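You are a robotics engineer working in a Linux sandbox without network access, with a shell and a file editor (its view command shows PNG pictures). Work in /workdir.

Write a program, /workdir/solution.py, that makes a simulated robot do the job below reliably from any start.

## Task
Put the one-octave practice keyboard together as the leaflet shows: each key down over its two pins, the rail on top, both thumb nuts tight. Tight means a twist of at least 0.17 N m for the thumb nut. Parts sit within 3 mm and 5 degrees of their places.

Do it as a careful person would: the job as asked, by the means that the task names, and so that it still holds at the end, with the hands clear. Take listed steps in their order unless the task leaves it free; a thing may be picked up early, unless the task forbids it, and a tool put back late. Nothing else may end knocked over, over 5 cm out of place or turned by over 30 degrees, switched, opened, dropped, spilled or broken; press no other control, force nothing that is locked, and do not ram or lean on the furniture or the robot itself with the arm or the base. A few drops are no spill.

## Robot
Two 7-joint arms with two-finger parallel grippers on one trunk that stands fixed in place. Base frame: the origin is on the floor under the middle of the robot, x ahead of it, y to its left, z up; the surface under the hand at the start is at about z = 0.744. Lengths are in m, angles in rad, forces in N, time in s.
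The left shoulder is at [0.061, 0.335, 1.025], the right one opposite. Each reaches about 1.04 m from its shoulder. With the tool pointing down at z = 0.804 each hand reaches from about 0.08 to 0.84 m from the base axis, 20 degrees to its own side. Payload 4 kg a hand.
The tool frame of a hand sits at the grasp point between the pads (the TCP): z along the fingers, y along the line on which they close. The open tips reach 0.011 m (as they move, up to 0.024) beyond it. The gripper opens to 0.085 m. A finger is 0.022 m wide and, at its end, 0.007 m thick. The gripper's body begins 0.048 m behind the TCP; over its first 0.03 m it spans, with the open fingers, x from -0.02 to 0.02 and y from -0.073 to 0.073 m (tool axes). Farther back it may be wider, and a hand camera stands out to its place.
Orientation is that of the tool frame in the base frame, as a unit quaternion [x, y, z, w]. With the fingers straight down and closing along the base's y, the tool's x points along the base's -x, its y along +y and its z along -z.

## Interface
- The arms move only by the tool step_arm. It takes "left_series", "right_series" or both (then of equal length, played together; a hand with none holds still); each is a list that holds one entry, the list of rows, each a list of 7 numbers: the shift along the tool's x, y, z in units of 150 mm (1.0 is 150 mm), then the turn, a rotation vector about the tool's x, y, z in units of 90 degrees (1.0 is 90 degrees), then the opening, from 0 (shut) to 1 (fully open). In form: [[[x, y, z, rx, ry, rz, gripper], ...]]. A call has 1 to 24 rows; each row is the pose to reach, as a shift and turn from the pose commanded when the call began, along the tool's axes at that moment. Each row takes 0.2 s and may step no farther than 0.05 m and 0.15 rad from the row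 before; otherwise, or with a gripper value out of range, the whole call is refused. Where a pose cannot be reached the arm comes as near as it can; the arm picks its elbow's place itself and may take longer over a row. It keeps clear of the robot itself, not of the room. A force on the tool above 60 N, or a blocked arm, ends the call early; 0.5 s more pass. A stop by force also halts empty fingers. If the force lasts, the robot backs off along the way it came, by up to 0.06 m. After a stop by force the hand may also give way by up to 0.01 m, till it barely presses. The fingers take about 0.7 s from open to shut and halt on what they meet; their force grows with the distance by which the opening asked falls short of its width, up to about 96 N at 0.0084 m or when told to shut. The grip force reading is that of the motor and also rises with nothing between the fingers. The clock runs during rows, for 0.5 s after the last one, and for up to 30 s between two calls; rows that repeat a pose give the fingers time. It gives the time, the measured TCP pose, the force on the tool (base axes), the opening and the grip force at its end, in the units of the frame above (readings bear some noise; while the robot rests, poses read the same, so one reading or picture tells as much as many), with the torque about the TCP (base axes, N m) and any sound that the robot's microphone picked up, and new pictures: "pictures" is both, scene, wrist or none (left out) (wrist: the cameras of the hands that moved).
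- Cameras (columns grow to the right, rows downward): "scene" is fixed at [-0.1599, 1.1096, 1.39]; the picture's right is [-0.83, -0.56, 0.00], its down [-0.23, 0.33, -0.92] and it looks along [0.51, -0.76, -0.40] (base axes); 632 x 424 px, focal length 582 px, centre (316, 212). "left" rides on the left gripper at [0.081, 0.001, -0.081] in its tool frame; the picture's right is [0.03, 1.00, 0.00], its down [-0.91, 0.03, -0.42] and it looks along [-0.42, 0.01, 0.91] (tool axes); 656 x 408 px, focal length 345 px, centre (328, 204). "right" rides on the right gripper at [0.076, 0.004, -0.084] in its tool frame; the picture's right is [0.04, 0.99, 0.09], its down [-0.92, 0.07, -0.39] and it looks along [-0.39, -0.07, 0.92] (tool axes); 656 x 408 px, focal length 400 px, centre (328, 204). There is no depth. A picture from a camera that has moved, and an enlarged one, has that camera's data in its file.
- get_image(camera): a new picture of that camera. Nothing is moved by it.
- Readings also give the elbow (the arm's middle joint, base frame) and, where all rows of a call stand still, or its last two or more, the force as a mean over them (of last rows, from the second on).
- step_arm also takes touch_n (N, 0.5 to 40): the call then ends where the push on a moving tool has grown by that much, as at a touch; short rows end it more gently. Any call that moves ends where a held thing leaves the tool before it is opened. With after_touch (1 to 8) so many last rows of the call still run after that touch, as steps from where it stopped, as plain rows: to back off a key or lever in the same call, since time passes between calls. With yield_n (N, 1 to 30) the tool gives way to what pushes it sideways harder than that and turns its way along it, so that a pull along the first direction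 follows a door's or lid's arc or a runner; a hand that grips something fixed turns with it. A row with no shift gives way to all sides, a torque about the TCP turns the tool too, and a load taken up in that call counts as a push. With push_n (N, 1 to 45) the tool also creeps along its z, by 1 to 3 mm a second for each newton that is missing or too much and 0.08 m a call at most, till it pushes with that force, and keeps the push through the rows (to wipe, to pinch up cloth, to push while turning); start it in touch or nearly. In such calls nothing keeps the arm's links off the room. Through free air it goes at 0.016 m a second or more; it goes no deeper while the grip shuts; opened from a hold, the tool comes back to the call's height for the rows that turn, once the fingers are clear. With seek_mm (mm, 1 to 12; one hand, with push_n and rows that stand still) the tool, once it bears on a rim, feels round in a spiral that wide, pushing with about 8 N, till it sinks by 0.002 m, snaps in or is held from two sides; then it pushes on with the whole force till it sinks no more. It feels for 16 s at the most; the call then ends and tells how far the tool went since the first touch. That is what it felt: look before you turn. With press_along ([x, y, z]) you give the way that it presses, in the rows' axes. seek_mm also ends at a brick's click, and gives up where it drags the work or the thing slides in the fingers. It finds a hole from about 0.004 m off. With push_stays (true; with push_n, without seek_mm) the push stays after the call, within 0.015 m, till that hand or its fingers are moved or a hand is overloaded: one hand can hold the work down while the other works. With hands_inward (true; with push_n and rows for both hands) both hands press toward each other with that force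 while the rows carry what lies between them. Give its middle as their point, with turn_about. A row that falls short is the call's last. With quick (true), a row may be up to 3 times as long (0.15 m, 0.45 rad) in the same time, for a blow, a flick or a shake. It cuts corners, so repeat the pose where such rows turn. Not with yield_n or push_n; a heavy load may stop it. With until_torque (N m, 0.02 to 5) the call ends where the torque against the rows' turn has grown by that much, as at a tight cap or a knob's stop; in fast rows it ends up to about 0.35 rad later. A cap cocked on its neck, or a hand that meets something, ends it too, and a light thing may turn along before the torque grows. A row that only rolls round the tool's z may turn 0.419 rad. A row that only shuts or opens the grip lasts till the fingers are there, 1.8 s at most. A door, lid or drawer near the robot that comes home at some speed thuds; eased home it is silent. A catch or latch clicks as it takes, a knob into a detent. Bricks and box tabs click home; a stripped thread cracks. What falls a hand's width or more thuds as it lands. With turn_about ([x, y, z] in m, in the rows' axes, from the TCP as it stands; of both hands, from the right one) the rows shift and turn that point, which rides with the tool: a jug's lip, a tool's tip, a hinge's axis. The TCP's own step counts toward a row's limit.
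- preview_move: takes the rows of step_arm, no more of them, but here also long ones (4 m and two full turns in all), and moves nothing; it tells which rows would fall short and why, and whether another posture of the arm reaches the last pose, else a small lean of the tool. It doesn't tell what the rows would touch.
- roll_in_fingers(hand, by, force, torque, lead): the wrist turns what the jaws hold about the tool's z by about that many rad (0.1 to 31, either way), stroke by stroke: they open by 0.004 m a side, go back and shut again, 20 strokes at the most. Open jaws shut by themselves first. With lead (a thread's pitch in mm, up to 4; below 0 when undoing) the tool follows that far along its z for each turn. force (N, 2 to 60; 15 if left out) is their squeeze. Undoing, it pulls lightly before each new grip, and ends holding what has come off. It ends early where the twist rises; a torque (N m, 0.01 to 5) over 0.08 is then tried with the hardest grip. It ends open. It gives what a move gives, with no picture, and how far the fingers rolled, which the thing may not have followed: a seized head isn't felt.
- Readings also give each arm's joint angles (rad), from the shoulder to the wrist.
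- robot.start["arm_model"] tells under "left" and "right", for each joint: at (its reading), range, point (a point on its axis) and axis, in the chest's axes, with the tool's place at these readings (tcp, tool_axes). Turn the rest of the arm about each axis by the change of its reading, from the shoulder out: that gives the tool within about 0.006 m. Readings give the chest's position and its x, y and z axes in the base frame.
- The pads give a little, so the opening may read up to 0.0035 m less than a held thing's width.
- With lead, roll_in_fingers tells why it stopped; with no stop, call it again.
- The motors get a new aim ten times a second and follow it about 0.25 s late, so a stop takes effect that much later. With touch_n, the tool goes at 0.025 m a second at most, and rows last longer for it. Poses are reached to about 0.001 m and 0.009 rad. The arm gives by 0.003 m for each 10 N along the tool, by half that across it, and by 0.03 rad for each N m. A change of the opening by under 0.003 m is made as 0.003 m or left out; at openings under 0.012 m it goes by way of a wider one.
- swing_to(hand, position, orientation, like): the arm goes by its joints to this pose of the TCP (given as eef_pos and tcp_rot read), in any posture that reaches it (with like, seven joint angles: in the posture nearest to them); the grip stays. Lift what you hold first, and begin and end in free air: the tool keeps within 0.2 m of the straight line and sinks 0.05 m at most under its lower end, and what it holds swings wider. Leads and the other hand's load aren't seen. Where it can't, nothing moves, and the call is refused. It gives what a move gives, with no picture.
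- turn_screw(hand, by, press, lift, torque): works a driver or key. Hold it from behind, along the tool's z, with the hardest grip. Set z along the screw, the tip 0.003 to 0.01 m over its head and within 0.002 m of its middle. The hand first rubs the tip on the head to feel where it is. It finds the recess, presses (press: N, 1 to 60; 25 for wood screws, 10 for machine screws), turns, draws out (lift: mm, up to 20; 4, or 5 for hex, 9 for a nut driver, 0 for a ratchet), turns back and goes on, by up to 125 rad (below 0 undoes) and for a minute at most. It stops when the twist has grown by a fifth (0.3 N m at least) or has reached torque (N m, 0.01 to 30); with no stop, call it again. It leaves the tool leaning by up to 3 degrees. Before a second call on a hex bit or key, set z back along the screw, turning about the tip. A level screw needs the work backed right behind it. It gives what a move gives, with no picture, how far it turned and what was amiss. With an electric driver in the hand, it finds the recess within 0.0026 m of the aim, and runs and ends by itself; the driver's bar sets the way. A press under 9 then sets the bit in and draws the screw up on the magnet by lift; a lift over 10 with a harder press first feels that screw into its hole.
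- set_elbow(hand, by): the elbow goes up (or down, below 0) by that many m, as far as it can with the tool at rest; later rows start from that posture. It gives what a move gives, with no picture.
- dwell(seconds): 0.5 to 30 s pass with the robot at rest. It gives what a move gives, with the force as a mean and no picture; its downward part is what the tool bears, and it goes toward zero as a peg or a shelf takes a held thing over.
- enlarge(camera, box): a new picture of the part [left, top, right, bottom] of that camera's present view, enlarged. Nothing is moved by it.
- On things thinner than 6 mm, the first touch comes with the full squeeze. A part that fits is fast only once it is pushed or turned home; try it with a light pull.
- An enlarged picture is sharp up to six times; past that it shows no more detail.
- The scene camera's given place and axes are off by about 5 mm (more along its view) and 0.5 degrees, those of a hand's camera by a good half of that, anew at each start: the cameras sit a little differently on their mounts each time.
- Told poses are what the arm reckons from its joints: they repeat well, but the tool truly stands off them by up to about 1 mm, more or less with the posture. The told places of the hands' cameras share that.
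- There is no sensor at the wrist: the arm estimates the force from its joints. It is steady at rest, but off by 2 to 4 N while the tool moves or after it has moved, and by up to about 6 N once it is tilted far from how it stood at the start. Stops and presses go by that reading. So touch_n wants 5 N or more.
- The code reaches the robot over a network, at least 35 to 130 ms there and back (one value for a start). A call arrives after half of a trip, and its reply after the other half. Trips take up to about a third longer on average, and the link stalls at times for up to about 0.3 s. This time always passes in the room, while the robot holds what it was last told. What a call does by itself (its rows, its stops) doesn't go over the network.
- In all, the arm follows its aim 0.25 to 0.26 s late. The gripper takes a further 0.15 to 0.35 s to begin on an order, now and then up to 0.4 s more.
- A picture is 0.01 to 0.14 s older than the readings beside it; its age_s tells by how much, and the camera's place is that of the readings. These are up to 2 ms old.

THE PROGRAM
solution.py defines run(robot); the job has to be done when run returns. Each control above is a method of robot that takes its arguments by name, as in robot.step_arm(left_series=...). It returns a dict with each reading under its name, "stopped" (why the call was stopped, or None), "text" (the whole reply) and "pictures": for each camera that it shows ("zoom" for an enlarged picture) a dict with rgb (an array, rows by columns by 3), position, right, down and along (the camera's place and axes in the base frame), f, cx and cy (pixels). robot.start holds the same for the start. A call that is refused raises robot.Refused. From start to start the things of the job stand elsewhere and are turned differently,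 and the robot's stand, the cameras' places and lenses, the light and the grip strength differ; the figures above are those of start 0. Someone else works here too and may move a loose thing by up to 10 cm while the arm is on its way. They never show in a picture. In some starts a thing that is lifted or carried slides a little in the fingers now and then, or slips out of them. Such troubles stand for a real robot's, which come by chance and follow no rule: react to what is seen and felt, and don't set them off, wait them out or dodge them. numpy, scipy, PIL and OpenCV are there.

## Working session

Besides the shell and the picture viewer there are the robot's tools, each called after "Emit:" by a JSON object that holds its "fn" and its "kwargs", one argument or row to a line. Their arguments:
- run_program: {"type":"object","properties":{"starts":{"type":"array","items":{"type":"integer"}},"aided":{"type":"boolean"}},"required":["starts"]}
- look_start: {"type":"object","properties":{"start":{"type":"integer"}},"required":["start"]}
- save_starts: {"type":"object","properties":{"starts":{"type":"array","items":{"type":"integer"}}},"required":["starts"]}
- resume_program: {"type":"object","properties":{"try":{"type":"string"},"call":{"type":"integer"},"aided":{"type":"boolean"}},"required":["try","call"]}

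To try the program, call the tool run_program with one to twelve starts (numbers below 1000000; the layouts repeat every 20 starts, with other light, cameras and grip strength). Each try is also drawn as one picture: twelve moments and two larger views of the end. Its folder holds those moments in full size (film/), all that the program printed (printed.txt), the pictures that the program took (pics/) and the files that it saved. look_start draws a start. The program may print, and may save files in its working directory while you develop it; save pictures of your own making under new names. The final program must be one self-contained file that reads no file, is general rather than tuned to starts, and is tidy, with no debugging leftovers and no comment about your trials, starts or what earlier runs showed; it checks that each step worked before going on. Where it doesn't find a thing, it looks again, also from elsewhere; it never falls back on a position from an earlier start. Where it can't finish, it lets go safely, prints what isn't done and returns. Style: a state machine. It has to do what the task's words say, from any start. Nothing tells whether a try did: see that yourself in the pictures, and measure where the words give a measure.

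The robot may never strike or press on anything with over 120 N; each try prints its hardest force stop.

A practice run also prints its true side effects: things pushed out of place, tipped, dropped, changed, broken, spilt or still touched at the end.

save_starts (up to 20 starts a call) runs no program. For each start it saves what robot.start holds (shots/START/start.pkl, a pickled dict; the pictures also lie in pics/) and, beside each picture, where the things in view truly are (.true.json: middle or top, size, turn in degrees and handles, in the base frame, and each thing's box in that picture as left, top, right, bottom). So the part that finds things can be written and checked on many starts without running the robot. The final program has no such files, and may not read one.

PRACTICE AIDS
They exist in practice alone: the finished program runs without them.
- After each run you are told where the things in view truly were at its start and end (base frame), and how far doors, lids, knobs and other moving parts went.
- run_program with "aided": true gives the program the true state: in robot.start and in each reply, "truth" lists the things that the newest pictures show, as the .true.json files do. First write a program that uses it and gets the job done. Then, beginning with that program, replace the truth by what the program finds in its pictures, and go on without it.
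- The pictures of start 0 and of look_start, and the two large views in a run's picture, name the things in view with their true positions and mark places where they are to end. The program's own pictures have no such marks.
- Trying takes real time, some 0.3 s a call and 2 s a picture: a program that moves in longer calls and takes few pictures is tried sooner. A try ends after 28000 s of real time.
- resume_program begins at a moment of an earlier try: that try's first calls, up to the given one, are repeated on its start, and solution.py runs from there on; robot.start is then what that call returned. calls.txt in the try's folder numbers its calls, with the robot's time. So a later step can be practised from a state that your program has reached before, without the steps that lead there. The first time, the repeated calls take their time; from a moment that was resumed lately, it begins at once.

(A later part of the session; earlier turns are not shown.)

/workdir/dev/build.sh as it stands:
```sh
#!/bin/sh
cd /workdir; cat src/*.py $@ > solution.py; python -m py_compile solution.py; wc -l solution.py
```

```bash
cd /workdir && cat src/40_grips.py; cat dev/t_plan.py
```

```text
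# ---------------------------------------------------------------------------------- choosing grips

Grip = namedtuple("Grip", "tool middle width")          # the tool and the fingertips' middle in the part's frame
Plan = namedtuple("Plan", "cost part hand grip taking opening seat")
PITCHES = (0, -0.15, 0.15, -0.3, 0.3, -0.45, 0.45, -0.6)
HAND_BOXES = np.array([[(-45, -64, -330), (45, 64, -78)], [(40, -35, -125), (108, 35, -62)]]) * MM


def hand_boxes(opening):
    return np.r_[HAND_BOXES, finger_boxes(opening)]


def is_clear(tool, opening, points, ground, room=1.2 * MM):
    """Whether the hand keeps off the points and the ground. The rounded backs of the fingers need no room."""
    boxes = hand_boxes(opening)
    lowest = tool.p[2] + (boxes * tool.R[2]).min(1).sum(1)
    if lowest[:2].min() < ground + 0.025 or lowest.min() < ground + 0.7 * MM:
        return False
    points = tool.inv()(points)
    points = points[(points[:, 2] < fingertip(opening) + room) & (np.abs(points[:, 1]) < 0.11)]
    points = points[np.abs(points[:, 0]) < np.where(points[:, 2] < -0.06, 0.11, 0.022)]
    return (box_distance(points, boxes) > -0.5 * MM).all() and (box_distance(points, boxes[[2, 6]]) > room).all()


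def bar_grips(part, quarters, best_x):
    """Grips across a key or the rail from so many quarter turns off its top, with their costs."""
    boxes = part.shape.boxes * part.scale
    front, rear = boxes[:, 0, 0].min(), boxes[:, 1, 0].max()
    for x, quarter in itertools.product(np.r_[np.linspace(front + 6 * MM, rear - 6 * MM, 24), best_x], quarters):
        across = 1 + quarter % 2
        under_pads = np.clip(x + mm(-14, 0, 14), front, rear)
        cuts = [boxes[(boxes[:, 0, 0] <= at) & (at <= boxes[:, 1, 0])] for at in under_pads]
        widths = [np.ptp(cut[:, :, across]) for cut in cuts]
        if np.ptp(widths) > 0.1 * MM:
            continue
        middle = (cuts[1][:, 0].min(0) + cuts[1][:, 1].max(0)) / 2
        middle = np.array([x, middle[1], middle[2] if across == 2 else boxes[0, 1, 2] / 2 + 0.5 * MM])
        for way, pitch in itertools.product((1, -1), PITCHES):
            R = turn(X * quarter * np.pi / 2) @ facing_down(heading(X * way), pitch)
            cost = abs(x * way - best_x) * 15 if part.name == "rail" else abs(x - best_x) * 15 + 0.6 * (way < 0)
            yield cost + 3 * abs(pitch), Grip(Pose(R, middle - R[:, 2] * fingertip(widths[1])), middle, widths[1])


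def nut_grips(part, pitches):
    """Grips across the nut's head, with their costs."""
    width = 2 * NUT_RADIUS * MM * part.scale
    offsets = mm((0, 0), (2, 0), (0, 3), (3.3, 0), (4.3, 0), (3.3, 3))
    for yaw, pitch, (shy, aside) in itertools.product(np.arange(12) * np.pi / 6, pitches, offsets):
        R, middle = facing_down(yaw, pitch), mm(0, 0, (COLLAR + NUT_TOP) / 2) * part.scale
        tool = Pose(R, middle + R @ [aside, 0, 3.5 * MM - fingertip(width)] + part.pose.R[2] * shy)
        yield 3 * abs(pitch) + 0.1 * abs(wrap(yaw)) + 250 * (shy + aside), Grip(tool, middle, width)


def seating_grips(part):
    """The grips with which the part can be set in its place."""
    if part.name == "nut":
        return nut_grips(part, np.arange(-6, 7) * 0.15)
    return bar_grips(part, [0], 0.025 if part.name == "rail" else 0.035)


def release_height(tool, width, frame):
    """How far above this pose the hand can open without touching the keyboard, or None."""
    near = frame.skin[np.linalg.norm(frame.skin - tool.p, axis=1) < 0.2]
    clear = (up for up in np.arange(0, 18, 0.5) * MM
             if is_clear(tool.shifted(Z * up), width + 0.005, near, frame.pose.p[2], 0.8 * MM)
             and is_clear(tool.shifted(Z * up), width, near, frame.pose.p[2], 0.8 * MM))
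    return next(clear, None)


def usable_seat(hand, part, grip, seats, frame):
    """Of the equal seats (in the frame's own axes) one in which the hand can set the part, or None."""
    for seat in sorted(seats, key=lambda seat: -np.trace(frame.pose.R @ seat.R @ part.pose.R.T)):
        tool = frame.pose @ seat @ grip.tool
        if hand.reaches(tool) and hand.reaches(tool.shifted(Z * 0.07)):
            if release_height(tool, grip.width, frame) is not None:
                return seat
    return None


def surroundings(part, obstacles):
    """The points that the hand has to keep off while it takes the part, and the level of the ground."""
    ground = part.skin[:, 2].min()
    points = np.concatenate([thing.skin for thing in obstacles])
    near = (points[:, 2] > ground + 2 * MM) & (box_distance(part.pose.inv()(points), part.shape.boxes) < 0.16)
    return np.r_[part.skin, points[near]], ground


def ways_to_take(part, grips, hands, obstacles, variety):
    """Plans to take the part from where it lies, the cheapest first. The jaws may come at a slant."""
    points, ground = surroundings(part, obstacles)
    slants = [0] if part.name == "nut" else [0, -0.2, 0.2, -0.4, 0.4]
    options = [(cost + 5 * abs(slant) + narrow + variety * RANDOM.random(), grip, slant, spare)
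               for cost, grip in grips if part.pose.R[2] @ grip.tool.R[:, 2] < -0.4
               for slant in slants for spare, narrow in ((0.011, 0), (0.007, 0.5), (0.0045, 1.5))]
    for cost, grip, slant, spare in sorted(options, key=lambda option: option[0]):
        taking = grip.tool.turned(X * slant, grip.middle)
        tool, opening = part.pose @ taking, grip.width + spare + 0.012 * abs(slant)
        able = [hand for hand in hands if hand.reaches(tool) and hand.reaches(tool.shifted(Z * 0.09))]
        if able and is_clear(tool, opening, points, ground):
            for hand in sorted(able, key=lambda hand: hand.stretch(tool)):
                yield Plan(cost, part, hand, grip, taking, opening, None)


def any_ways_to_take(part, hands, obstacles, variety):
    """Plans to take the part from any side, first those that leave room for the other hand."""
    grips = nut_grips(part, np.arange(-20, 21) * 0.15) if part.name == "nut" else bar_grips(part, range(4), -0.062)
    return itertools.islice(ways_to_take(part, grips, hands, obstacles, variety), 200)


def plan_direct(part, seats, hands, frame, obstacles, variety):
    """A plan to take the part and seat it with one grip, or None."""
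    for plan in ways_to_take(part, seating_grips(part), hands, obstacles, variety):
        seat = usable_seat(plan.hand, part, plan.grip, seats, frame)
        if seat is not None:
            return plan._replace(seat=seat)
    return None


def plan_hand_over(giving, taker, seats, frame):
    """A plan for the other hand to take the part, with the part where the two hands meet; or None."""
    giver, place = giving.hand, np.array([min(frame.pose.p[0] - 0.06, 0.44), 0, frame.pose.p[2] + 0.15])
    in_the_way = giving.grip.tool(surface_points(hand_boxes(giving.grip.width + 0.012), 10 * MM))
    turns = [turn(Z * yaw) @ turn(X * roll) for yaw in np.arange(12) * np.pi / 6 for roll in np.arange(16) * np.pi / 8]
    for cost, grip in sorted(seating_grips(giving.part), key=lambda option: option[0]):
        if box_distance(grip.tool.inv()(in_the_way), hand_boxes(grip.width + 0.016)).min() < 0.025:
            continue
        seat = usable_seat(taker, giving.part, grip, seats, frame)
        pointing = np.transpose([giving.grip.tool.R[:, 2], grip.tool.R[:, 2]])
        easy = np.transpose([-0.7 * Z - Y * giver.side, -0.7 * Z - Y * taker.side])
        for R in sorted(turns, key=lambda R: -np.sum(R @ pointing * easy) - 0.01 * R[0, 0])[:8] if seat else ():
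            part = giving.part.at(Pose(R, place - R @ (grip.middle + giving.grip.middle) / 2))
            tools = part.pose @ giving.grip.tool, part.pose @ grip.tool
            apart = (tools[0](-Z * WRIST) - tools[1](-Z * WRIST))[1] * giver.side > 0.25
            if apart and giver.reaches(tools[0]) and taker.reaches(tools[1]):
                return Plan(cost, part, taker, grip, grip.tool, grip.width + 0.016, seat)
    return None


def plan_tip_over(plan, obstacles):
    """Where to set a nut down again so that it lies a quarter turn nearer to upright, or None."""
    nut = plan.part
    hinge, middle = (nut.pose @ plan.grip.tool).R[:, 1], nut.pose(plan.grip.middle)
    for way in (1, -1):
        tipped = nut.at(nut.pose.turned(hinge * way * np.pi / 2, middle))
        rest = tipped.pose.shifted(Z * (nut.skin[:, 2].min() - tipped.skin[:, 2].min()))
        tool = rest @ plan.grip.tool
        if rest.R[2, 2] > nut.pose.R[2, 2] + 0.7 and plan.hand.reaches(tool):
            if is_clear(tool, plan.opening, *surroundings(nut.at(rest), obstacles)):
                return rest
    return None


def free_place(plan, frame, others):
    """Where to put the part aside: the emptiest spot beside the frame, with the tool above it."""
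    part, hand, hold = plan.part, plan.hand, plan.grip.tool
    R = part.pose.R
    if part.name != "nut":
        lying = [frame.pose.R @ turn(Z * yaw) @ turn(X * roll) for yaw in (0, np.pi) for roll in rolls("black")]
        R = max(lying, key=lambda R: np.sum(R @ hold.R * facing_down(0)))

    def room(spot):
        return hand.reaches(spot @ hold, 0.69), min(thing.distance(part.at(spot)) for thing in [frame] + others)

    return max((Pose(R, frame.point(-20, y * hand.side, 20)) for y in range(150, 460, 5)), key=room)


def plan_drag(part, hands, frame, obstacles):
    """A hand, where its shut fingers press on the part, and the shift that drags it into the open; or None."""
    points, ground = surroundings(part, obstacles)
    yaw, middle = heading(part.pose.R[:, 0]), part.skin.mean(0)
    steps = [(k, 0.04) for k in range(8)] + [(k, far) for k in (0, 4) for far in (0.08, 0.12, 0.2) if part.name != "nut"]

    def crowding(shift):
        return max(0, *(-thing.distance(part.at(part.pose.shifted(shift + Z * 3 * MM))) for thing in obstacles))

    def promise(shift):
        before, after = (abs(frame.pose.inv()(at)[0] - 0.01) for at in (middle, middle + shift))
        blocked = any(crowding(shift * t) > crowding(0) + 3 * MM for t in (0.25, 0.5, 0.75, 1))
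        if blocked or after > max(0.14, before):
            return 0
        ways = any_ways_to_take(part.at(part.pose.shifted(0.85 * shift)), hands, obstacles, 0)
        return sum(0.75 - way.hand.stretch(way.part.pose @ way.taking) for way in ways) * RANDOM.uniform(0.5, 1)

    shifts = [turn(Z * (yaw + k * np.pi / 4)) @ X * length for k, length in steps]
    best, shift = max(((promise(shift), shift) for shift in shifts), key=lambda entry: entry[0])
    for spot in RANDOM.choice(part.skin[np.linalg.norm(part.skin - middle, axis=1) < 0.1], 2000 if best else 0):
        R = facing_down(yaw + RANDOM.integers(4) * np.pi / 2)
        tool = Pose(R, spot + [*RANDOM.uniform(-5, 5, 2) * MM, fingertip(0) + 2 * MM])
        poses = [tool.shifted(shift * t) for t in np.linspace(0, 1, 6)]
        for hand in sorted(hands, key=lambda hand: hand.stretch(tool)):
            if is_clear(tool, 0, points, ground) and all(
                    hand.reaches(pose) and is_clear(pose, 0, points[len(part.skin):], ground) for pose in poses):
                return hand, tool, shift
    return None


exec(open('dev/lib.py').read())
exec(open('dev/debug.py').read())
import types
def one(s):
    V,cams,T,f=calibrated(s);txt='%d:'%s;L=[];t=time.time()
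    for name,hand,most in(('D','left',7),('black','right',5),('rail','right',1),('nut','right',2)):
        W=[v for v in V if v.hand==hand and v.tag in('survey','extra','find')]
        L+=find_parts(Counter(list(STICKER_HUE) if name=='D' else [name]*most),f,W,L)[0]
    txt+=' find %.0fs'%(time.time()-t);t=time.time()
    a=Assembly(types.SimpleNamespace(start=load(s)['start']));a.frame=f;a.steps=leaflet(f.scale);a.loose=L;a.level=f.pose.p[2]
    for i in range(15):
        try:
            a.choose();p=a.plan;a.loose.remove(p.part)
            if a.next_plan or p.cost>1.3: txt+='\n     '+a.step.title+TXT[-1][20:]
            elif p.cost>.3: txt+=' %s/%s %.1f'%(p.part.name,p.hand.name[0],p.cost)
        except Setback as e: txt+='\n     FAIL %s %s'%(a.step.title,e)
        a.step_done(a.step.seats[0])
    return txt+' plan %.0fs'%(time.time()-t)
from multiprocessing import Pool
with Pool(2) as p:
    for t in p.imap(one,[int(a) for a in sys.argv[1:]] or STARTS):print(t,flush=True)
```

```bash
cd /workdir && sed -n 1,290p src/50_job.py
```

```text
# ----------------------------------------------------------------------------------------- the job

Step = namedtuple("Step", "title name seats guide_top")
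State = Enum("State", "CALIBRATE SURVEY CHOOSE MAKE_ROOM TAKE HAND_OVER SET_DOWN SEAT CHECK PRESS HOLD_FRAME "
                      "TIGHTEN WITHDRAW RECOVER END")
ROUGH_TABLE = 0.744
CARRY_HEIGHT = 0.092
NUT_TORQUE = 0.35
NUT_PITCH = 1.0
SETBACKS_PER_STEP = 12


def leaflet(scale):
    """The steps in the leaflet's order. A step's seats are equal poses of its part on the frame."""
    def seats(x, y, z, yaws=(0,)):
        return [Pose(turn(Z * yaw), mm(x, y, z) * scale) for yaw in yaws]

    steps = []
    for note, seat in WHITE_SEATS.items():
        steps.append(Step(f"key {note}", note, seats(0, PIN_Y[seat], BED), PIN_TOP))
        if note not in "CF":
            steps.append(Step(f"black key left of {note}", "black", seats(0, PIN_Y[seat - 1], BED), PIN_TOP))
    steps.append(Step("rail", "rail", seats(STUD_X, 0, CHEEK_TOP, (-np.pi / 2, np.pi / 2)), STUD_TOP))
    for side, y in (("right", -STUD_Y), ("left", STUD_Y)):
        steps.append(Step(f"{side} thumb nut", "nut", seats(STUD_X, y, THREAD_TOP, np.arange(12) * np.pi / 6), STUD_TOP))
    return steps


def misfit(part, seat):
    """How far the part's ends are off a seat (in the base frame): along it, across it and upward."""
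    ends = np.outer(part.shape.boxes[0, :, 0] * part.scale, X)
    offsets = (seat.inv() @ part.pose)(ends) - ends
    if part.name == "nut":
        offsets[:, :2] = offsets.mean(0)[:2]
    return np.abs(offsets).max(0)


class Assembly:
    """The state machine. Each state is a method that does one thing and returns the next state."""

    def __init__(self, robot):
        self.robot = robot
        self.hands = [Hand(robot, "left"), Hand(robot, "right")]
        self.frame = self.level = None
        self.steps = leaflet(1.0)
        self.done, self.setbacks = 0, 0
        self.boards, self.loose, self.released = {}, [], False
        self.plan = self.next_plan = self.hemmed_in = self.first_hold = self.hold = self.rest = self.last_seen = None

    def run(self):
        state = State.CALIBRATE
        while state is not State.END:
            state = self.advance(state)
        if self.done < len(self.steps):
            print("Not done:", ", ".join(step.title for step in self.steps[self.done:]))

    def advance(self, state):
        try:
            return getattr(self, state.name.lower())()
        except (Setback, self.robot.Refused) as setback:
            print(f"{self.step.title}, {state.name}: {setback}")
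            if isinstance(setback, Slip):
                self.last_seen, self.released = self.plan.hand.pose.p, True
            return State.RECOVER if self.setbacks <= SETBACKS_PER_STEP + 4 else State.END

    @property
    def step(self):
        return self.steps[min(self.done, len(self.steps) - 1)]

    def other(self, hand):
        return self.hands[hand is self.hands[0]]

    def obstacles(self, part):
        return [thing for thing in (self.frame, *self.boards.values(), *self.loose) if thing and thing is not part]

    # Moving about and looking

    def raised(self, tool, load):
        """The pose lifted so far that the fingers and the load (points in the tool frame) pass over everything."""
        lowest = tool(np.r_[load, [[0, 0, 0.032]]])[:, 2].min()
        return tool.shifted(Z * max(0, self.frame.pose.p[2] + CARRY_HEIGHT - lowest))

    def cross(self, hand, goal, load):
        """Goes up and over to the goal, or to above it if it is low.

        The tool turns round only while it points down, and keeps in front of the leaflet.
        """
        start, end = self.raised(hand.aim, load), self.raised(goal, load)
        first, last = (self.raised(plumb(pose), load) if pose.R[2, 2] > -0.5 else pose for pose in (start, end))
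        sweeps = len(load) > 0 and first.R[:, 0] @ last.R[:, 0] < 0.7
        detour = []
        for pose in (first, last):
            x, _, z = self.frame.pose.inv()(pose.p)
            too_far = x + 0.04 if sweeps else x - 0.05
            if too_far > 0.02 and z < 0.27:
                detour.append(pose.shifted(-self.frame.pose.R[:, 0] * too_far))
        hand.go(start, stride=0.015)
        hand.go(*(pose for pose in (first, *detour, last) if pose not in (start, end)), end)

    def travel(self, hand, goal, load=np.zeros((0, 3))):
        try:
            self.cross(hand, goal, load)
        except Stuck:
            hand.unwind()
            self.cross(hand, goal, load)

    def park(self, hand):
        if np.linalg.norm(hand.pose.p - hand.home.p) > 0.02:
            self.travel(hand, hand.home)
        if hand.wound_up:
            hand.unwind()

    def make_way_for(self, hand):
        self.park(self.other(hand))
        if hand.wound_up:
            self.park(hand)

    def look(self, hand, target, distance=0.37, yaw=0.0, pitch=-0.3):
        """A view of the target, with the camera at that yaw from the frame's; none if it is out of reach."""
        pose = hand.viewpoint(target, distance, heading(self.frame.pose.R[:, 0]) + yaw, pitch)
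        if pose is None:
            return []
        self.make_way_for(hand)
        self.travel(hand, hand.aim)
        hand.opening = WIDEST
        self.travel(hand, pose)
        return [hand.snap()]

    def bear_on(self, hand, tool, force):
        """Brings the shut fingers down on what they meet near that pose, and keeps them pressing."""
        self.make_way_for(hand)
        self.travel(hand, hand.aim)
        hand.opening = 0
        self.travel(hand, tool)
        hand.go(tool.shifted(Z * 0.02), stride=0.015)
        if hand.feel(tool.shifted(-Z * 0.008), force=6) > 0.016:
            raise Setback("the fingers met something on their way down")
        hand.play([hand.aim] * 6, push_n=force, push_stays=True, press_along=(-Z @ hand.aim.R).tolist())

    def track_frame(self, views, others=()):
        """Measures the frame's place anew, and tells whether the views show it."""
        for spread in (0, 3, 15, 15, 40, 40, 40, 60, 60, 60):
            frame = self.frame
            if spread:
                frame, _ = search(frame, views, (spread, spread, 0, 0, 0, 4 * spread), others, rounds=10)
            guess = Pose(turn(Z * heading(frame.pose.R[:, 0])), [*frame.pose.p[:2], self.level])
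            frame = fit(frame, views, (2, 1.5, 1, 0.7, 0.5), (3, 3, 1, 1.5, 1.5, 20), others, guess)
            if support(frame, views, others) > 0.6:
                self.frame = frame
                return True
        return False

    def in_seat(self, part, step):
        limits = mm(2.5, 2.5, 7.5) if step.name == "nut" else mm(2.5, 1.7, 1.7)
        return any((misfit(part, self.frame.pose @ seat) < limits).all() for seat in step.seats)

    def missing(self, counts=lambda part: True):
        known = Counter(part.name for part in self.loose if counts(part))
        return Counter(step.name for step in self.steps[self.done:]) - known

    def scan(self, place):
        """Looks at a place from three sides and renews what is known to lie there; gives doubtful sightings."""
        x, y, _ = self.frame.pose.inv()(place) / MM
        hand = self.hands[int(place[1] < 0.03)]
        x, y = RANDOM.normal((x, y), 15 * (self.setbacks > 1))
        views = sum((self.look(hand, self.frame.point(x + dx, y + dy * hand.side, 25))
                     for dx, dy in ((-45, -88), (70, 0), (-45, 88))), [])
        if not views:
            return []
        if abs(y) < 250:
            self.track_frame(views, self.loose)
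            part, _ = self.measure_seated(self.step, views, self.frame)
            if self.released and self.in_seat(part, self.step) and quality(part, views, [self.frame]) > 0.6:
                self.loose.append(part)
                return []
        self.boards = {side: find_board(side, self.frame, views) or self.boards.get(side) for side in (1, -1)}
        faint, hints = [], []
        for part in [part for part in self.loose if in_sight(part, views, self.frame)]:
            refitted = fit(part, views, (1, 1, 1), (1, 1, 1, 10, 10, 10), [self.frame])
            value = quality(refitted, views, [self.frame])
            if value < sure_from(part) or not beyond_doubt(part):
                self.loose.remove(part)
                if value > sure_from(part) - 0.1:
                    faint.append(part)
        for kind in (STICKER_HUE, ["black"], ["rail"], ["nut"]):
            wanted = Counter(name for name in self.missing(beyond_doubt).elements() if name in kind)
            if wanted:
                sure, doubtful = find_parts(wanted, self.frame, views, self.loose)
                self.loose += sure
                hints += doubtful[:1]
        self.loose += [part for part in faint if not any(part.overlaps(thing, 0.15) for thing in self.loose)]
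        return hints

    # States

    def calibrate(self):
        """Finds the frame, and views it from all round with each hand to calibrate the cameras."""
        for hand in self.hands:
            hand.camera.error = Pose()
            hand.go(Pose(hand.aim.R, [*hand.aim.p[:2], hand.home.p[2]]), hand.home)
        hand = self.hands[0]
        for x, y in ((0.5, 0.07), (0.62, 0.1), (0.4, 0.1), (0.5, 0.28), (0.45, -0.12)):
            hand.go(hand.viewpoint(np.array([x, y, ROUGH_TABLE + 0.025]), 0.42, 0))
            view = hand.snap()
            self.frame = find_frame(view, ROUGH_TABLE)
            if support(self.frame, [view]) > 0.6:
                break
        else:
            raise Setback("the frame is not in sight")
        views, sightings = [view], [self.frame]
        for hand in self.hands:
            middle = self.frame.point(-20, 0, 25)
            away = heading(middle - hand.shoulder) - heading(self.frame.pose.R[:, 0])
            for distance, yaw, pitch in ((0.32, -2 * hand.side, 0.35), (0.27, 0, -0.2), (0.32, 2 * hand.side, 0.35)):
                for view in self.look(hand, middle, distance, away + yaw, pitch):
                    seen = max((sight_frame(self.frame, view) for _ in range(2)), key=lambda seen: support(seen, [view]))
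                    if support(seen, [view]) > 0.55:
                        views.append(view)
                        sightings.append(seen)
        self.frame = calibrate(views, sightings)
        if len(views) < 6 or min(support(self.frame, [view]) for view in views) < 0.5:
            raise Setback("the views of the frame do not agree")
        self.level, self.steps = self.frame.pose.p[2], leaflet(self.frame.scale)
        return State.SURVEY

    def survey(self):
        """Looks round, first where the part was last, then ever farther off, until all parts are known."""
        places = [self.frame.point(x, y, 0) for x, y in (
            (-20, 200), (-20, 430), (-20, -200), (-20, -430), (-20, 0), (220, -400), (220, 400),
            (0, -640), (0, 640), (-170, -300), (-170, 300), (-170, 0), (130, 0), (240, -620), (240, 620))]
        if self.last_seen is not None:
            places = sorted(places + [self.last_seen], key=lambda place: np.linalg.norm(place - self.last_seen))
        hints, followed = [], []
        for count in itertools.count():
            hints = sorted((part for part in hints if self.missing()[part.name]), key=lambda part: part.certainty)
            if not self.missing() or not places:
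                break
            if hints and len(followed) < 4 and (count >= 4 or self.last_seen is not None):
                followed.append(hints.pop())
                places.insert(0, followed[-1].skin.mean(0))
            hints += self.scan(places.pop(0))
        if all(part.name != self.step.name for part in self.loose):
            likely = [part for part in hints + followed if part.name == self.step.name and part.certainty > 0.5]
            self.loose += sorted(likely, key=lambda part: part.certainty)[-1:]
        self.last_seen = None
        return State.CHOOSE

    def choose(self):
        """Decides which part to take for this step, with which hand and how."""
        step, variety = self.step, 0.12 * self.setbacks ** 1.5
        parts = [part for part in self.loose if part.name == step.name]
        if not parts:
            self.setbacks = min(self.setbacks + 3, SETBACKS_PER_STEP)
            raise Setback("the part is not to be found")
        for part in parts:
            if self.in_seat(part, step):
                self.loose.remove(part)
                return self.seated()
        parts = [part for part in parts if self.frame.hides(part.skin - Z * 0.1, part.pose.p + Z * 9).any()] or parts
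        plans = [plan_direct(part, step.seats, self.hands, self.frame, self.obstacles(part), variety) for part in parts]
        self.next_plan = self.rest = None
        if any(plans):
            self.plan = min(filter(None, plans),
                            key=lambda plan: plan.cost - 40 * plan.part.pose.p[2] - plan.part.certainty)
            return State.TAKE
        for part in parts:
            for self.plan in any_ways_to_take(part, self.hands, self.obstacles(part), variety):
                if part.name == "nut":
                    self.rest = plan_tip_over(self.plan, self.obstacles(part))
                else:
                    self.next_plan = plan_hand_over(self.plan, self.other(self.plan.hand), step.seats, self.frame)
                if self.rest or self.next_plan:
                    return State.TAKE
        self.hemmed_in = parts[RANDOM.integers(len(parts))]
        return State.MAKE_ROOM

    def make_room(self):
        """Frees a part that cannot be gripped as needed: puts it or a neighbour aside, or drags it into the open."""
        wanted = self.hemmed_in
        for part in sorted((part for part in self.loose if wanted.distance(part) < 0.012), key=wanted.distance):
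            for self.plan in any_ways_to_take(part, self.hands, self.obstacles(part), 0.2 * self.setbacks):
                self.rest = free_place(self.plan, self.frame, self.loose)
                return State.TAKE
        drag = plan_drag(wanted, self.hands, self.frame, self.obstacles(wanted))
        self.loose.remove(wanted)
        self.last_seen = wanted.skin.mean(0)
        if drag is None:
            raise Setback("there is no way to grip the part")
        hand, tool, shift = drag
        self.last_seen += shift / 2
```

```bash
cd /workdir && sed -n 291,541p src/50_job.py
```

```text
        self.bear_on(hand, tool, 8)
        hand.move(hand.aim.shifted(shift), stride=0.007, push_n=8)
        return State.RECOVER

    def look_closely(self, plan, side_view, others):
        """The part as the hand sees it from a little way off."""
        view = plan.hand.snap()
        part = refine(plan.part, [side_view, view], others)
        value = support(part, [view], others)
        if value < 0.6 or value + colour_match(part, [view], others) < 1.25:
            raise Setback("the part is no longer where it was")
        part.certainty = plan.part.certainty
        return part

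    def grasp(self, plan, part):
        hand, tool = plan.hand, part.pose @ plan.taking
        hand.feel(tool @ Pose(p=-Z * 0.022))
        if hand.feel(tool) > 0.003:
            raise Setback("the fingers met something on their way to the part")
        if not hand.squeeze(plan.grip.width):
            hand.set_fingers(plan.opening)
            raise Setback("the fingers did not close on the part")
        self.plan = plan
        self.hold = self.first_hold = plan.grip.tool @ Pose(p=tool.inv()(hand.pose.p) * [1, 0, 1])

    def take(self):
        """Looks at the part from close by, grips it and lifts it."""
        plan, hand = self.plan, self.plan.hand
        self.make_way_for(hand)
        self.loose.remove(plan.part)
        self.last_seen = plan.part.pose.p
        hover = plan.part.pose @ plan.taking @ Pose(p=-Z * 0.04)
        hand.opening = plan.opening
        self.travel(hand, min((hover @ Pose(p=Y * aside) for aside in (-0.04, 0.04)), key=hand.stretch))
        side_view = hand.snap()
        hand.go(Pose(hover.R, [*hover.p[:2], max(hover.p[2], hand.aim.p[2])]))
        hand.feel(hover)
        part = self.look_closely(plan, side_view, [self.frame] + self.loose)
        elsewhere = np.linalg.norm(part.pose(plan.grip.middle) - plan.part.pose(plan.grip.middle)) > 0.002
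        if elsewhere and not is_clear(part.pose @ plan.taking, plan.opening, *surroundings(part, self.obstacles(part))):
            self.loose.append(part)
            return State.CHOOSE
        self.grasp(plan, part)
        self.travel(hand, hand.aim, self.load())
        return State.HAND_OVER if self.next_plan else State.SET_DOWN if self.rest else State.SEAT

    def load(self):
        return self.plan.part.at(self.hold.inv()).skin

    def hand_over(self):
        """Passes the part to the other hand, which takes it by its top."""
        giving, taking = self.plan, self.next_plan
        self.travel(giving.hand, taking.part.pose @ giving.grip.tool, self.load())
        view = giving.hand.snap()
        self.measure_grip(view)
        part = taking.part.at(giving.hand.pose @ self.hold.inv())
        taking.hand.opening = taking.opening
        self.travel(taking.hand, part.pose @ taking.taking @ Pose(p=-Z * 0.16))
        taking = taking._replace(part=drooped(part, giving.grip, [view, taking.hand.snap()]))
        hover = taking.part.pose @ taking.taking @ Pose(p=-Z * 0.04)
        try:
            taking.hand.go(hover, stride=0.015)
            self.grasp(taking, self.look_closely(taking, view, []))
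        except Setback:
            taking.hand.move(hover @ Pose(p=-Z * 0.12), stride=0.015)
            raise
        self.next_plan = None
        giving.hand.set_fingers(giving.grip.width + 0.016)
        giving.hand.go(giving.hand.aim @ Pose(p=-Z * 0.14), stride=0.015)
        self.park(giving.hand)
        return State.SEAT

    def set_down(self):
        """Lowers the part until it touches and lets go: at its place of rest or, as a last resort, where it is."""
        hand, grip = self.plan.hand, self.plan.grip
        if self.setbacks <= SETBACKS_PER_STEP + 1:
            self.travel(hand, self.rest @ self.hold, self.load())
        hand.feel(hand.aim.shifted(Z * (self.level - 0.003 - hand.aim(self.load())[:, 2].min())), force=6)
        hand.set_fingers(grip.width + 0.008)
        self.last_seen = hand.pose.p
        hand.go(hand.aim @ Pose(p=-Z * 0.03), stride=0.01)
        return State.RECOVER

    def measure_grip(self, view):
        """Measures how the part lies in the fingers, where it may have slid, and gives it."""
        expected, as_gripped = self.plan.part.at(view.tool @ self.hold.inv()), view.tool @ self.first_hold.inv()
        jaws = np.abs(self.hold.R[:, 1])
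        leeway = (0.4, 0.4, 0.4, 15, 15, 15) if expected.name == "nut" else (2, 2, 2, 20, 20, 20)
        fits = []
        for slide in (0, 2, 5, 5, 10, 10):
            part = expected
            if slide:
                part, _ = search(part, [view], np.r_[slide * (1.05 - jaws), slide * 25 * (jaws + 0.05)], rounds=7)
            part = fit(part, [view], (1.5, 1.5, 1, 1, 0.7, 0.5), leeway, guess=as_gripped)
            fits.append((support(part, [view]) - 0.02 * (slide > 0), part))
            value, part = max(fits, key=lambda entry: entry[0])
            if value > 0.78 and slide:
                break
        if value < 0.55:
            raise Setback("the part does not show in the fingers")
        self.hold = part.pose.inv() @ view.tool
        return part

    def seated_tool(self):
        return self.frame.pose @ self.plan.seat @ self.hold

    def seat(self):
        """Lines the part up above its pins or studs, lowers it over them and lets go."""
        hand, step = self.plan.hand, self.step
        rise = step.guide_top * MM * self.frame.scale - self.plan.seat.p[2]
        self.travel(hand, self.seated_tool(), self.load())
        for attempt in range(10):
            view = hand.snap()
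            part = self.measure_grip(view)
            if not self.track_frame([view], [part]):
                raise Setback("the frame is not where it was")
            above = self.seated_tool().shifted(Z * (rise + 0.005))
            if np.linalg.norm(above.p - hand.aim.p) > 0.002:
                hand.go(Pose(above.R, [*above.p[:2], max(above.p[2], hand.aim.p[2])]))
                if hand.feel(above) > 0.003:
                    raise Setback("something is in the way above the frame")
                continue
            hand.go(above)
            if self.lower(rise):
                hand.set_fingers(self.plan.grip.width + 0.005)
                self.last_seen, self.released = hand.pose.p, True
                hand.go(hand.aim.shifted(Z * 0.06), stride=0.012)
                return State.CHECK
            hand.go(Pose(hand.aim.R, [*hand.aim.p[:2], above.p[2]]), stride=0.01)
        raise Setback("the part does not go down")

    def lower(self, rise):
        """Lowers the part as far as the fingers can go, and tells whether it went there."""
        hand, tool = self.plan.hand, self.seated_tool()
        up = release_height(tool, self.plan.grip.width, self.frame)
        if up is None:
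            raise Setback("the fingers have no room at the seat")
        if self.step.name == "nut":
            if hand.feel(tool.shifted(Z * up), force=6) > 0.003:
                hand.play([hand.aim] * 3, push_n=8, seek_mm=2.5, press_along=(-Z @ hand.aim.R).tolist())
            return hand.pose.p[2] - tool.p[2] < up + 0.0035
        if hand.feel(tool.shifted(Z * max(up, rise - 0.012)), force=7) > 0.003:
            return False
        self.measure_grip(hand.snap())
        if np.linalg.norm(self.seated_tool().minus(tool) * [1, 1, 1, 0.05, 0.05, 0.05]) > 0.003:
            return False
        return hand.feel(tool.shifted(Z * up), force=9) < 0.005

    def measure_seated(self, step, views, frame):
        """The part of that step as the views show it on its pins or studs, and the fit's support."""
        part = Part(step.name, frame.pose @ step.seats[0], frame.scale)
        lifted, _ = search(part, views, (0.5, 0.3, 6, 0, 0 if step.name == "nut" else 30, 0), [frame], rounds=5)
        fits = [fit(start, views, (1.5, 1, 1, 0.7), (1, 0.7, 3, 10, 10, 5), [frame]) for start in (part, lifted)]
        return max(((part, support(part, views, [frame]) - 0.03 * k) for k, part in enumerate(fits)), key=lambda e: e[1])

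    def check(self):
        """Looks whether the part sits in its place."""
        view = self.plan.hand.snap()
        self.track_frame([view], [Part(self.step.name, self.frame.pose @ self.plan.seat, self.frame.scale)])
        part, value = self.measure_seated(self.step, [view], self.frame)
        if value > 0.55 and self.in_seat(part, self.step):
            return self.seated()
        if value > 0.55 and self.setbacks < 2 and self.step.name != "nut":
            self.setbacks += 1
            return State.PRESS
        raise Setback("the part does not show in its place")

    def press(self):
        """Presses a part that has stuck on its pins down with the shut fingers."""
        hand = self.plan.hand
        hand.set_fingers(0)
        hand.feel(self.seated_tool().shifted(Z * 0.005))
        hand.go(hand.aim.shifted(Z * 0.06), stride=0.012)
        hand.set_fingers(0.02)
        return State.CHECK

    def seated(self):
        return State.HOLD_FRAME if self.step.name == "nut" else self.step_done(self.step.seats[0])

    def step_done(self, seat):
        shape = self.frame.shape.joined(SHAPES[self.step.name], Pose(seat.R, seat.p / self.frame.scale))
        self.frame = Part("frame", self.frame.pose, self.frame.scale, shape)
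        self.done, self.setbacks, self.last_seen, self.released = self.done + 1, 0, None, False
        return State.WITHDRAW if self.done == len(self.steps) else State.CHOOSE

    def hold_frame(self):
        """Holds the frame down by the cheek opposite the nut, so that it cannot turn along with it."""
        hand = self.hands[int(self.step.seats[0].p[1] > 0)]
        R = self.frame.pose.R @ turn(-X * 0.35 * hand.side) @ facing_down(0)
        tools = [Pose(R, self.frame.point(x, 88 * hand.side, CHEEK_TOP) - R[:, 2] * fingertip(0)) for x in (-70, 60)]
        self.last_seen = self.frame.pose(self.step.seats[0].p)
        self.bear_on(hand, min(tools, key=lambda tool: abs(hand.stretch(tool) - 0.48)), 15)
        return State.TIGHTEN

    def tighten(self):
        """Takes the nut on its stud from straight above and turns it until the twist has held twice."""
        frame, stud = self.frame, self.step.seats[0]
        hand = self.hands[int(stud.p[1] < 0)]
        width = 2 * NUT_RADIUS * MM * frame.scale
        grip = Pose(facing_down(0), Z * ((COLLAR + 2) * MM * frame.scale + fingertip(width)))
        home = Pose(p=[*stud.p[:2], (CHEEK_TOP + RAIL_TOP) * MM * frame.scale])
        hand.opening = width + 0.011
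        self.travel(hand, frame.pose @ stud @ grip)
        view = hand.snap()
        self.track_frame([view], [Part("nut", frame.pose @ stud, frame.scale)])
        nut, _ = self.measure_seated(self.step, [view], self.frame)
        height = np.clip(nut.pose.p[2] - self.frame.pose.p[2], home.p[2], stud.p[2])
        tool = self.frame.pose @ Pose(p=[*stud.p[:2], height]) @ grip
        hand.go(tool.shifted(Z * 0.02))
        if hand.feel(tool) > 0.003:
            raise Setback("the fingers met something on their way to the nut")
        stops, torque = 0, max(NUT_TORQUE - 0.03 * self.setbacks, 0.26)
        for _ in range(10):
            hand.read(self.robot.roll_in_fingers(
                hand=hand.name, by=3 if stops else 14, force=20, torque=torque, lead=NUT_PITCH))
            stops += any(sign in (hand.reply["stopped"] or "") for sign in ("rose to the torque", "turns too hard"))
            if stops == 2 or hand.gap < width or hand.pose.p[2] < (self.frame.pose @ home @ grip).p[2] - 0.004:
                break
        hand.set_fingers(width + 0.011)
        hand.go(hand.aim.shifted(Z * 0.04), stride=0.012)
        view = hand.snap()
        self.track_frame([view], [Part("nut", self.frame.pose @ home, frame.scale)])
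        nut, value = self.measure_seated(self.step._replace(seats=[home]), [view], self.frame)
        self.travel(self.other(hand), self.other(hand).aim)
        if stops < 2 or value < 0.5 or misfit(nut, self.frame.pose @ home).max() > 0.002:
            raise Setback("the nut is not tight on the rail")
        return self.step_done(home)

    def withdraw(self):
        """Takes both hands clear of the work."""
        for hand in self.hands:
            self.park(hand)
        return State.END

    def recover(self):
        """After a setback: sets down what is held, draws the hands back and starts the step afresh."""
        self.setbacks += 1
        if self.level is None:
            return State.CALIBRATE if self.setbacks < 4 else State.END
        for hand in self.hands:
            if not hand.gripping and hand.pose.p[2] < self.level + 0.1:
                hand.move(hand.aim @ Pose(p=-Z * 0.03), stride=0.01)
        if self.plan and self.plan.hand.gripping:
            self.park(self.other(self.plan.hand))
            origin = self.plan.part.pose
            lay_well = origin.R[2, 2] > 0.98 and origin.p[2] < self.level + 0.02 and self.plan.cost < 1
            self.rest = origin if lay_well and self.rest is not origin else free_place(self.plan, self.frame, self.loose)
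            return State.SET_DOWN
        return State.SURVEY if self.setbacks <= SETBACKS_PER_STEP else State.WITHDRAW
```

```bash
cd /workdir && timeout 570 python dev/t_plan.py 2>&1 | cut -c1-260
```

```text
Traceback (most recent call last):
  File "/workdir/dev/t_plan.py", line 21, in <module>
    for t in p.imap(one,[int(a) for a in sys.argv[1:]] or STARTS):print(t,flush=True)
                                                                  ~~~~~^^^^^^^^^^^^^^
TypeError: print() got an unexpected keyword argument 'flush'
```

```bash
cd /workdir && sed -i 's/:print(t,flush=True)/:_print(t,flush=True)/' dev/t_plan.py && sed -i 's/a.choose();p=a.plan;/st=a.choose();txt+="" if st is State.TAKE else " !!"+st.name;p=a.plan;/' dev/t_plan.py && timeout 570 python dev/t_plan.py 2>&1 | cut -c1-260
```

```text
0: find 15s plan 1s
1: find 6s plan 1s
2: find 25s
     FAIL black key left of B the part is not to be found plan 1s
3: find 7s plan 1s
4: find 6s plan 1s
5: find 8s
     black key left of B black(471 42 741 h26 t88 q0.81) left cost 1.19 x -16 rot [1.57 0.   0.  ] slant 0.00 open 21.6 THEN black(468 5 881 h180 t45 q0.00) right cost 1.11 x 79 rot [ 0.    0.   -0.15] slant 0.00 open 27.6  nut/r 0.4 plan 1s
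6: find 7s
     left thumb nut nut(566 -332 745 h18 t90 q0.85) right cost 2.41 x 0 rot [-0.75  1.57  0.  ] slant 0.00 open 33.7   plan 1s
7: find 13s nut/r 0.4 plan 1s
8: find 22s plan 1s
9: find 23s black/r 0.4 black/r 0.4 black/r 0.4 black/r 0.5 nut/r 0.4 plan 2s
10: find 9s nut/r 0.4 plan 1s
11: find 6s plan 1s
12: find 8s
     key C C(394 620 749 h-28 t88 q0.86) left cost 0.00 x -62 rot [1.57 0.   0.  ] slant 0.00 open 25.7 THEN C(426 5 887 h180 t45 q0.00) right cost 0.45 x 35 rot [ 0.    0.   -0.15] slant 0.00 open 27.7  plan 1s
13: find 13s
     key C C(524 580 756 h4 t88 q0.76) left cost 0.00 x -62 rot [1.57 0.   0.  ] slant 0.00 open 26.5 THEN C(437 6 896 h180 t45 q0.00) right cost 1.22 x 56 rot [ 0.   0.  -0.3] slant 0.00 open 28.4  black/r 0.4 black/r 0.9 black/r 1.0 nut/r 0.4 plan 2s
14: find 6s
     FAIL left thumb nut the part is not to be found plan 1s
15: find 7s black/l 1.1 black/r 0.9 black/r 0.4 black/r 0.4
     black key left of B black(610 -132 747 h159 t0 q0.91) right cost 1.50 x 35 rot [0. 0. 0.] slant 0.20 open 21.8   nut/r 0.9 plan 2s
16: find 6s plan 1s
17: find 20s nut/r 0.4 plan 1s
18: find 46s black/r 0.5 plan 2s
19: find 10s plan 1s
40: find 7s
     black key left of B black(448 -137 758 h-29 t89 q0.85) right cost 0.00 x -62 rot [1.57 0.   0.  ] slant 0.00 open 37.6 THEN black(454 -8 887 h0 t45 q0.00) left cost 0.00 x 35 rot [0. 0. 0.] slant 0.00 open 28.0  plan 1s
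42: find 7s
     black key left of B black(457 -90 772 h5 t178 q0.87) right cost 0.41 x -90 rot [3.14 0.   0.  ] slant 0.00 open 23.1 THEN black(467 -8 895 h0 t90 q0.00) left cost 0.00 x 35 rot [0. 0. 0.] slant 0.00 open 28.1  plan 1s
```

```bash
cd /workdir && cp -r src src_v026 && echo "MAXSETB=14" > dev/many.py && dev/build.sh dev/debug.py dev/many.py
```

```text
1791 solution.py
```

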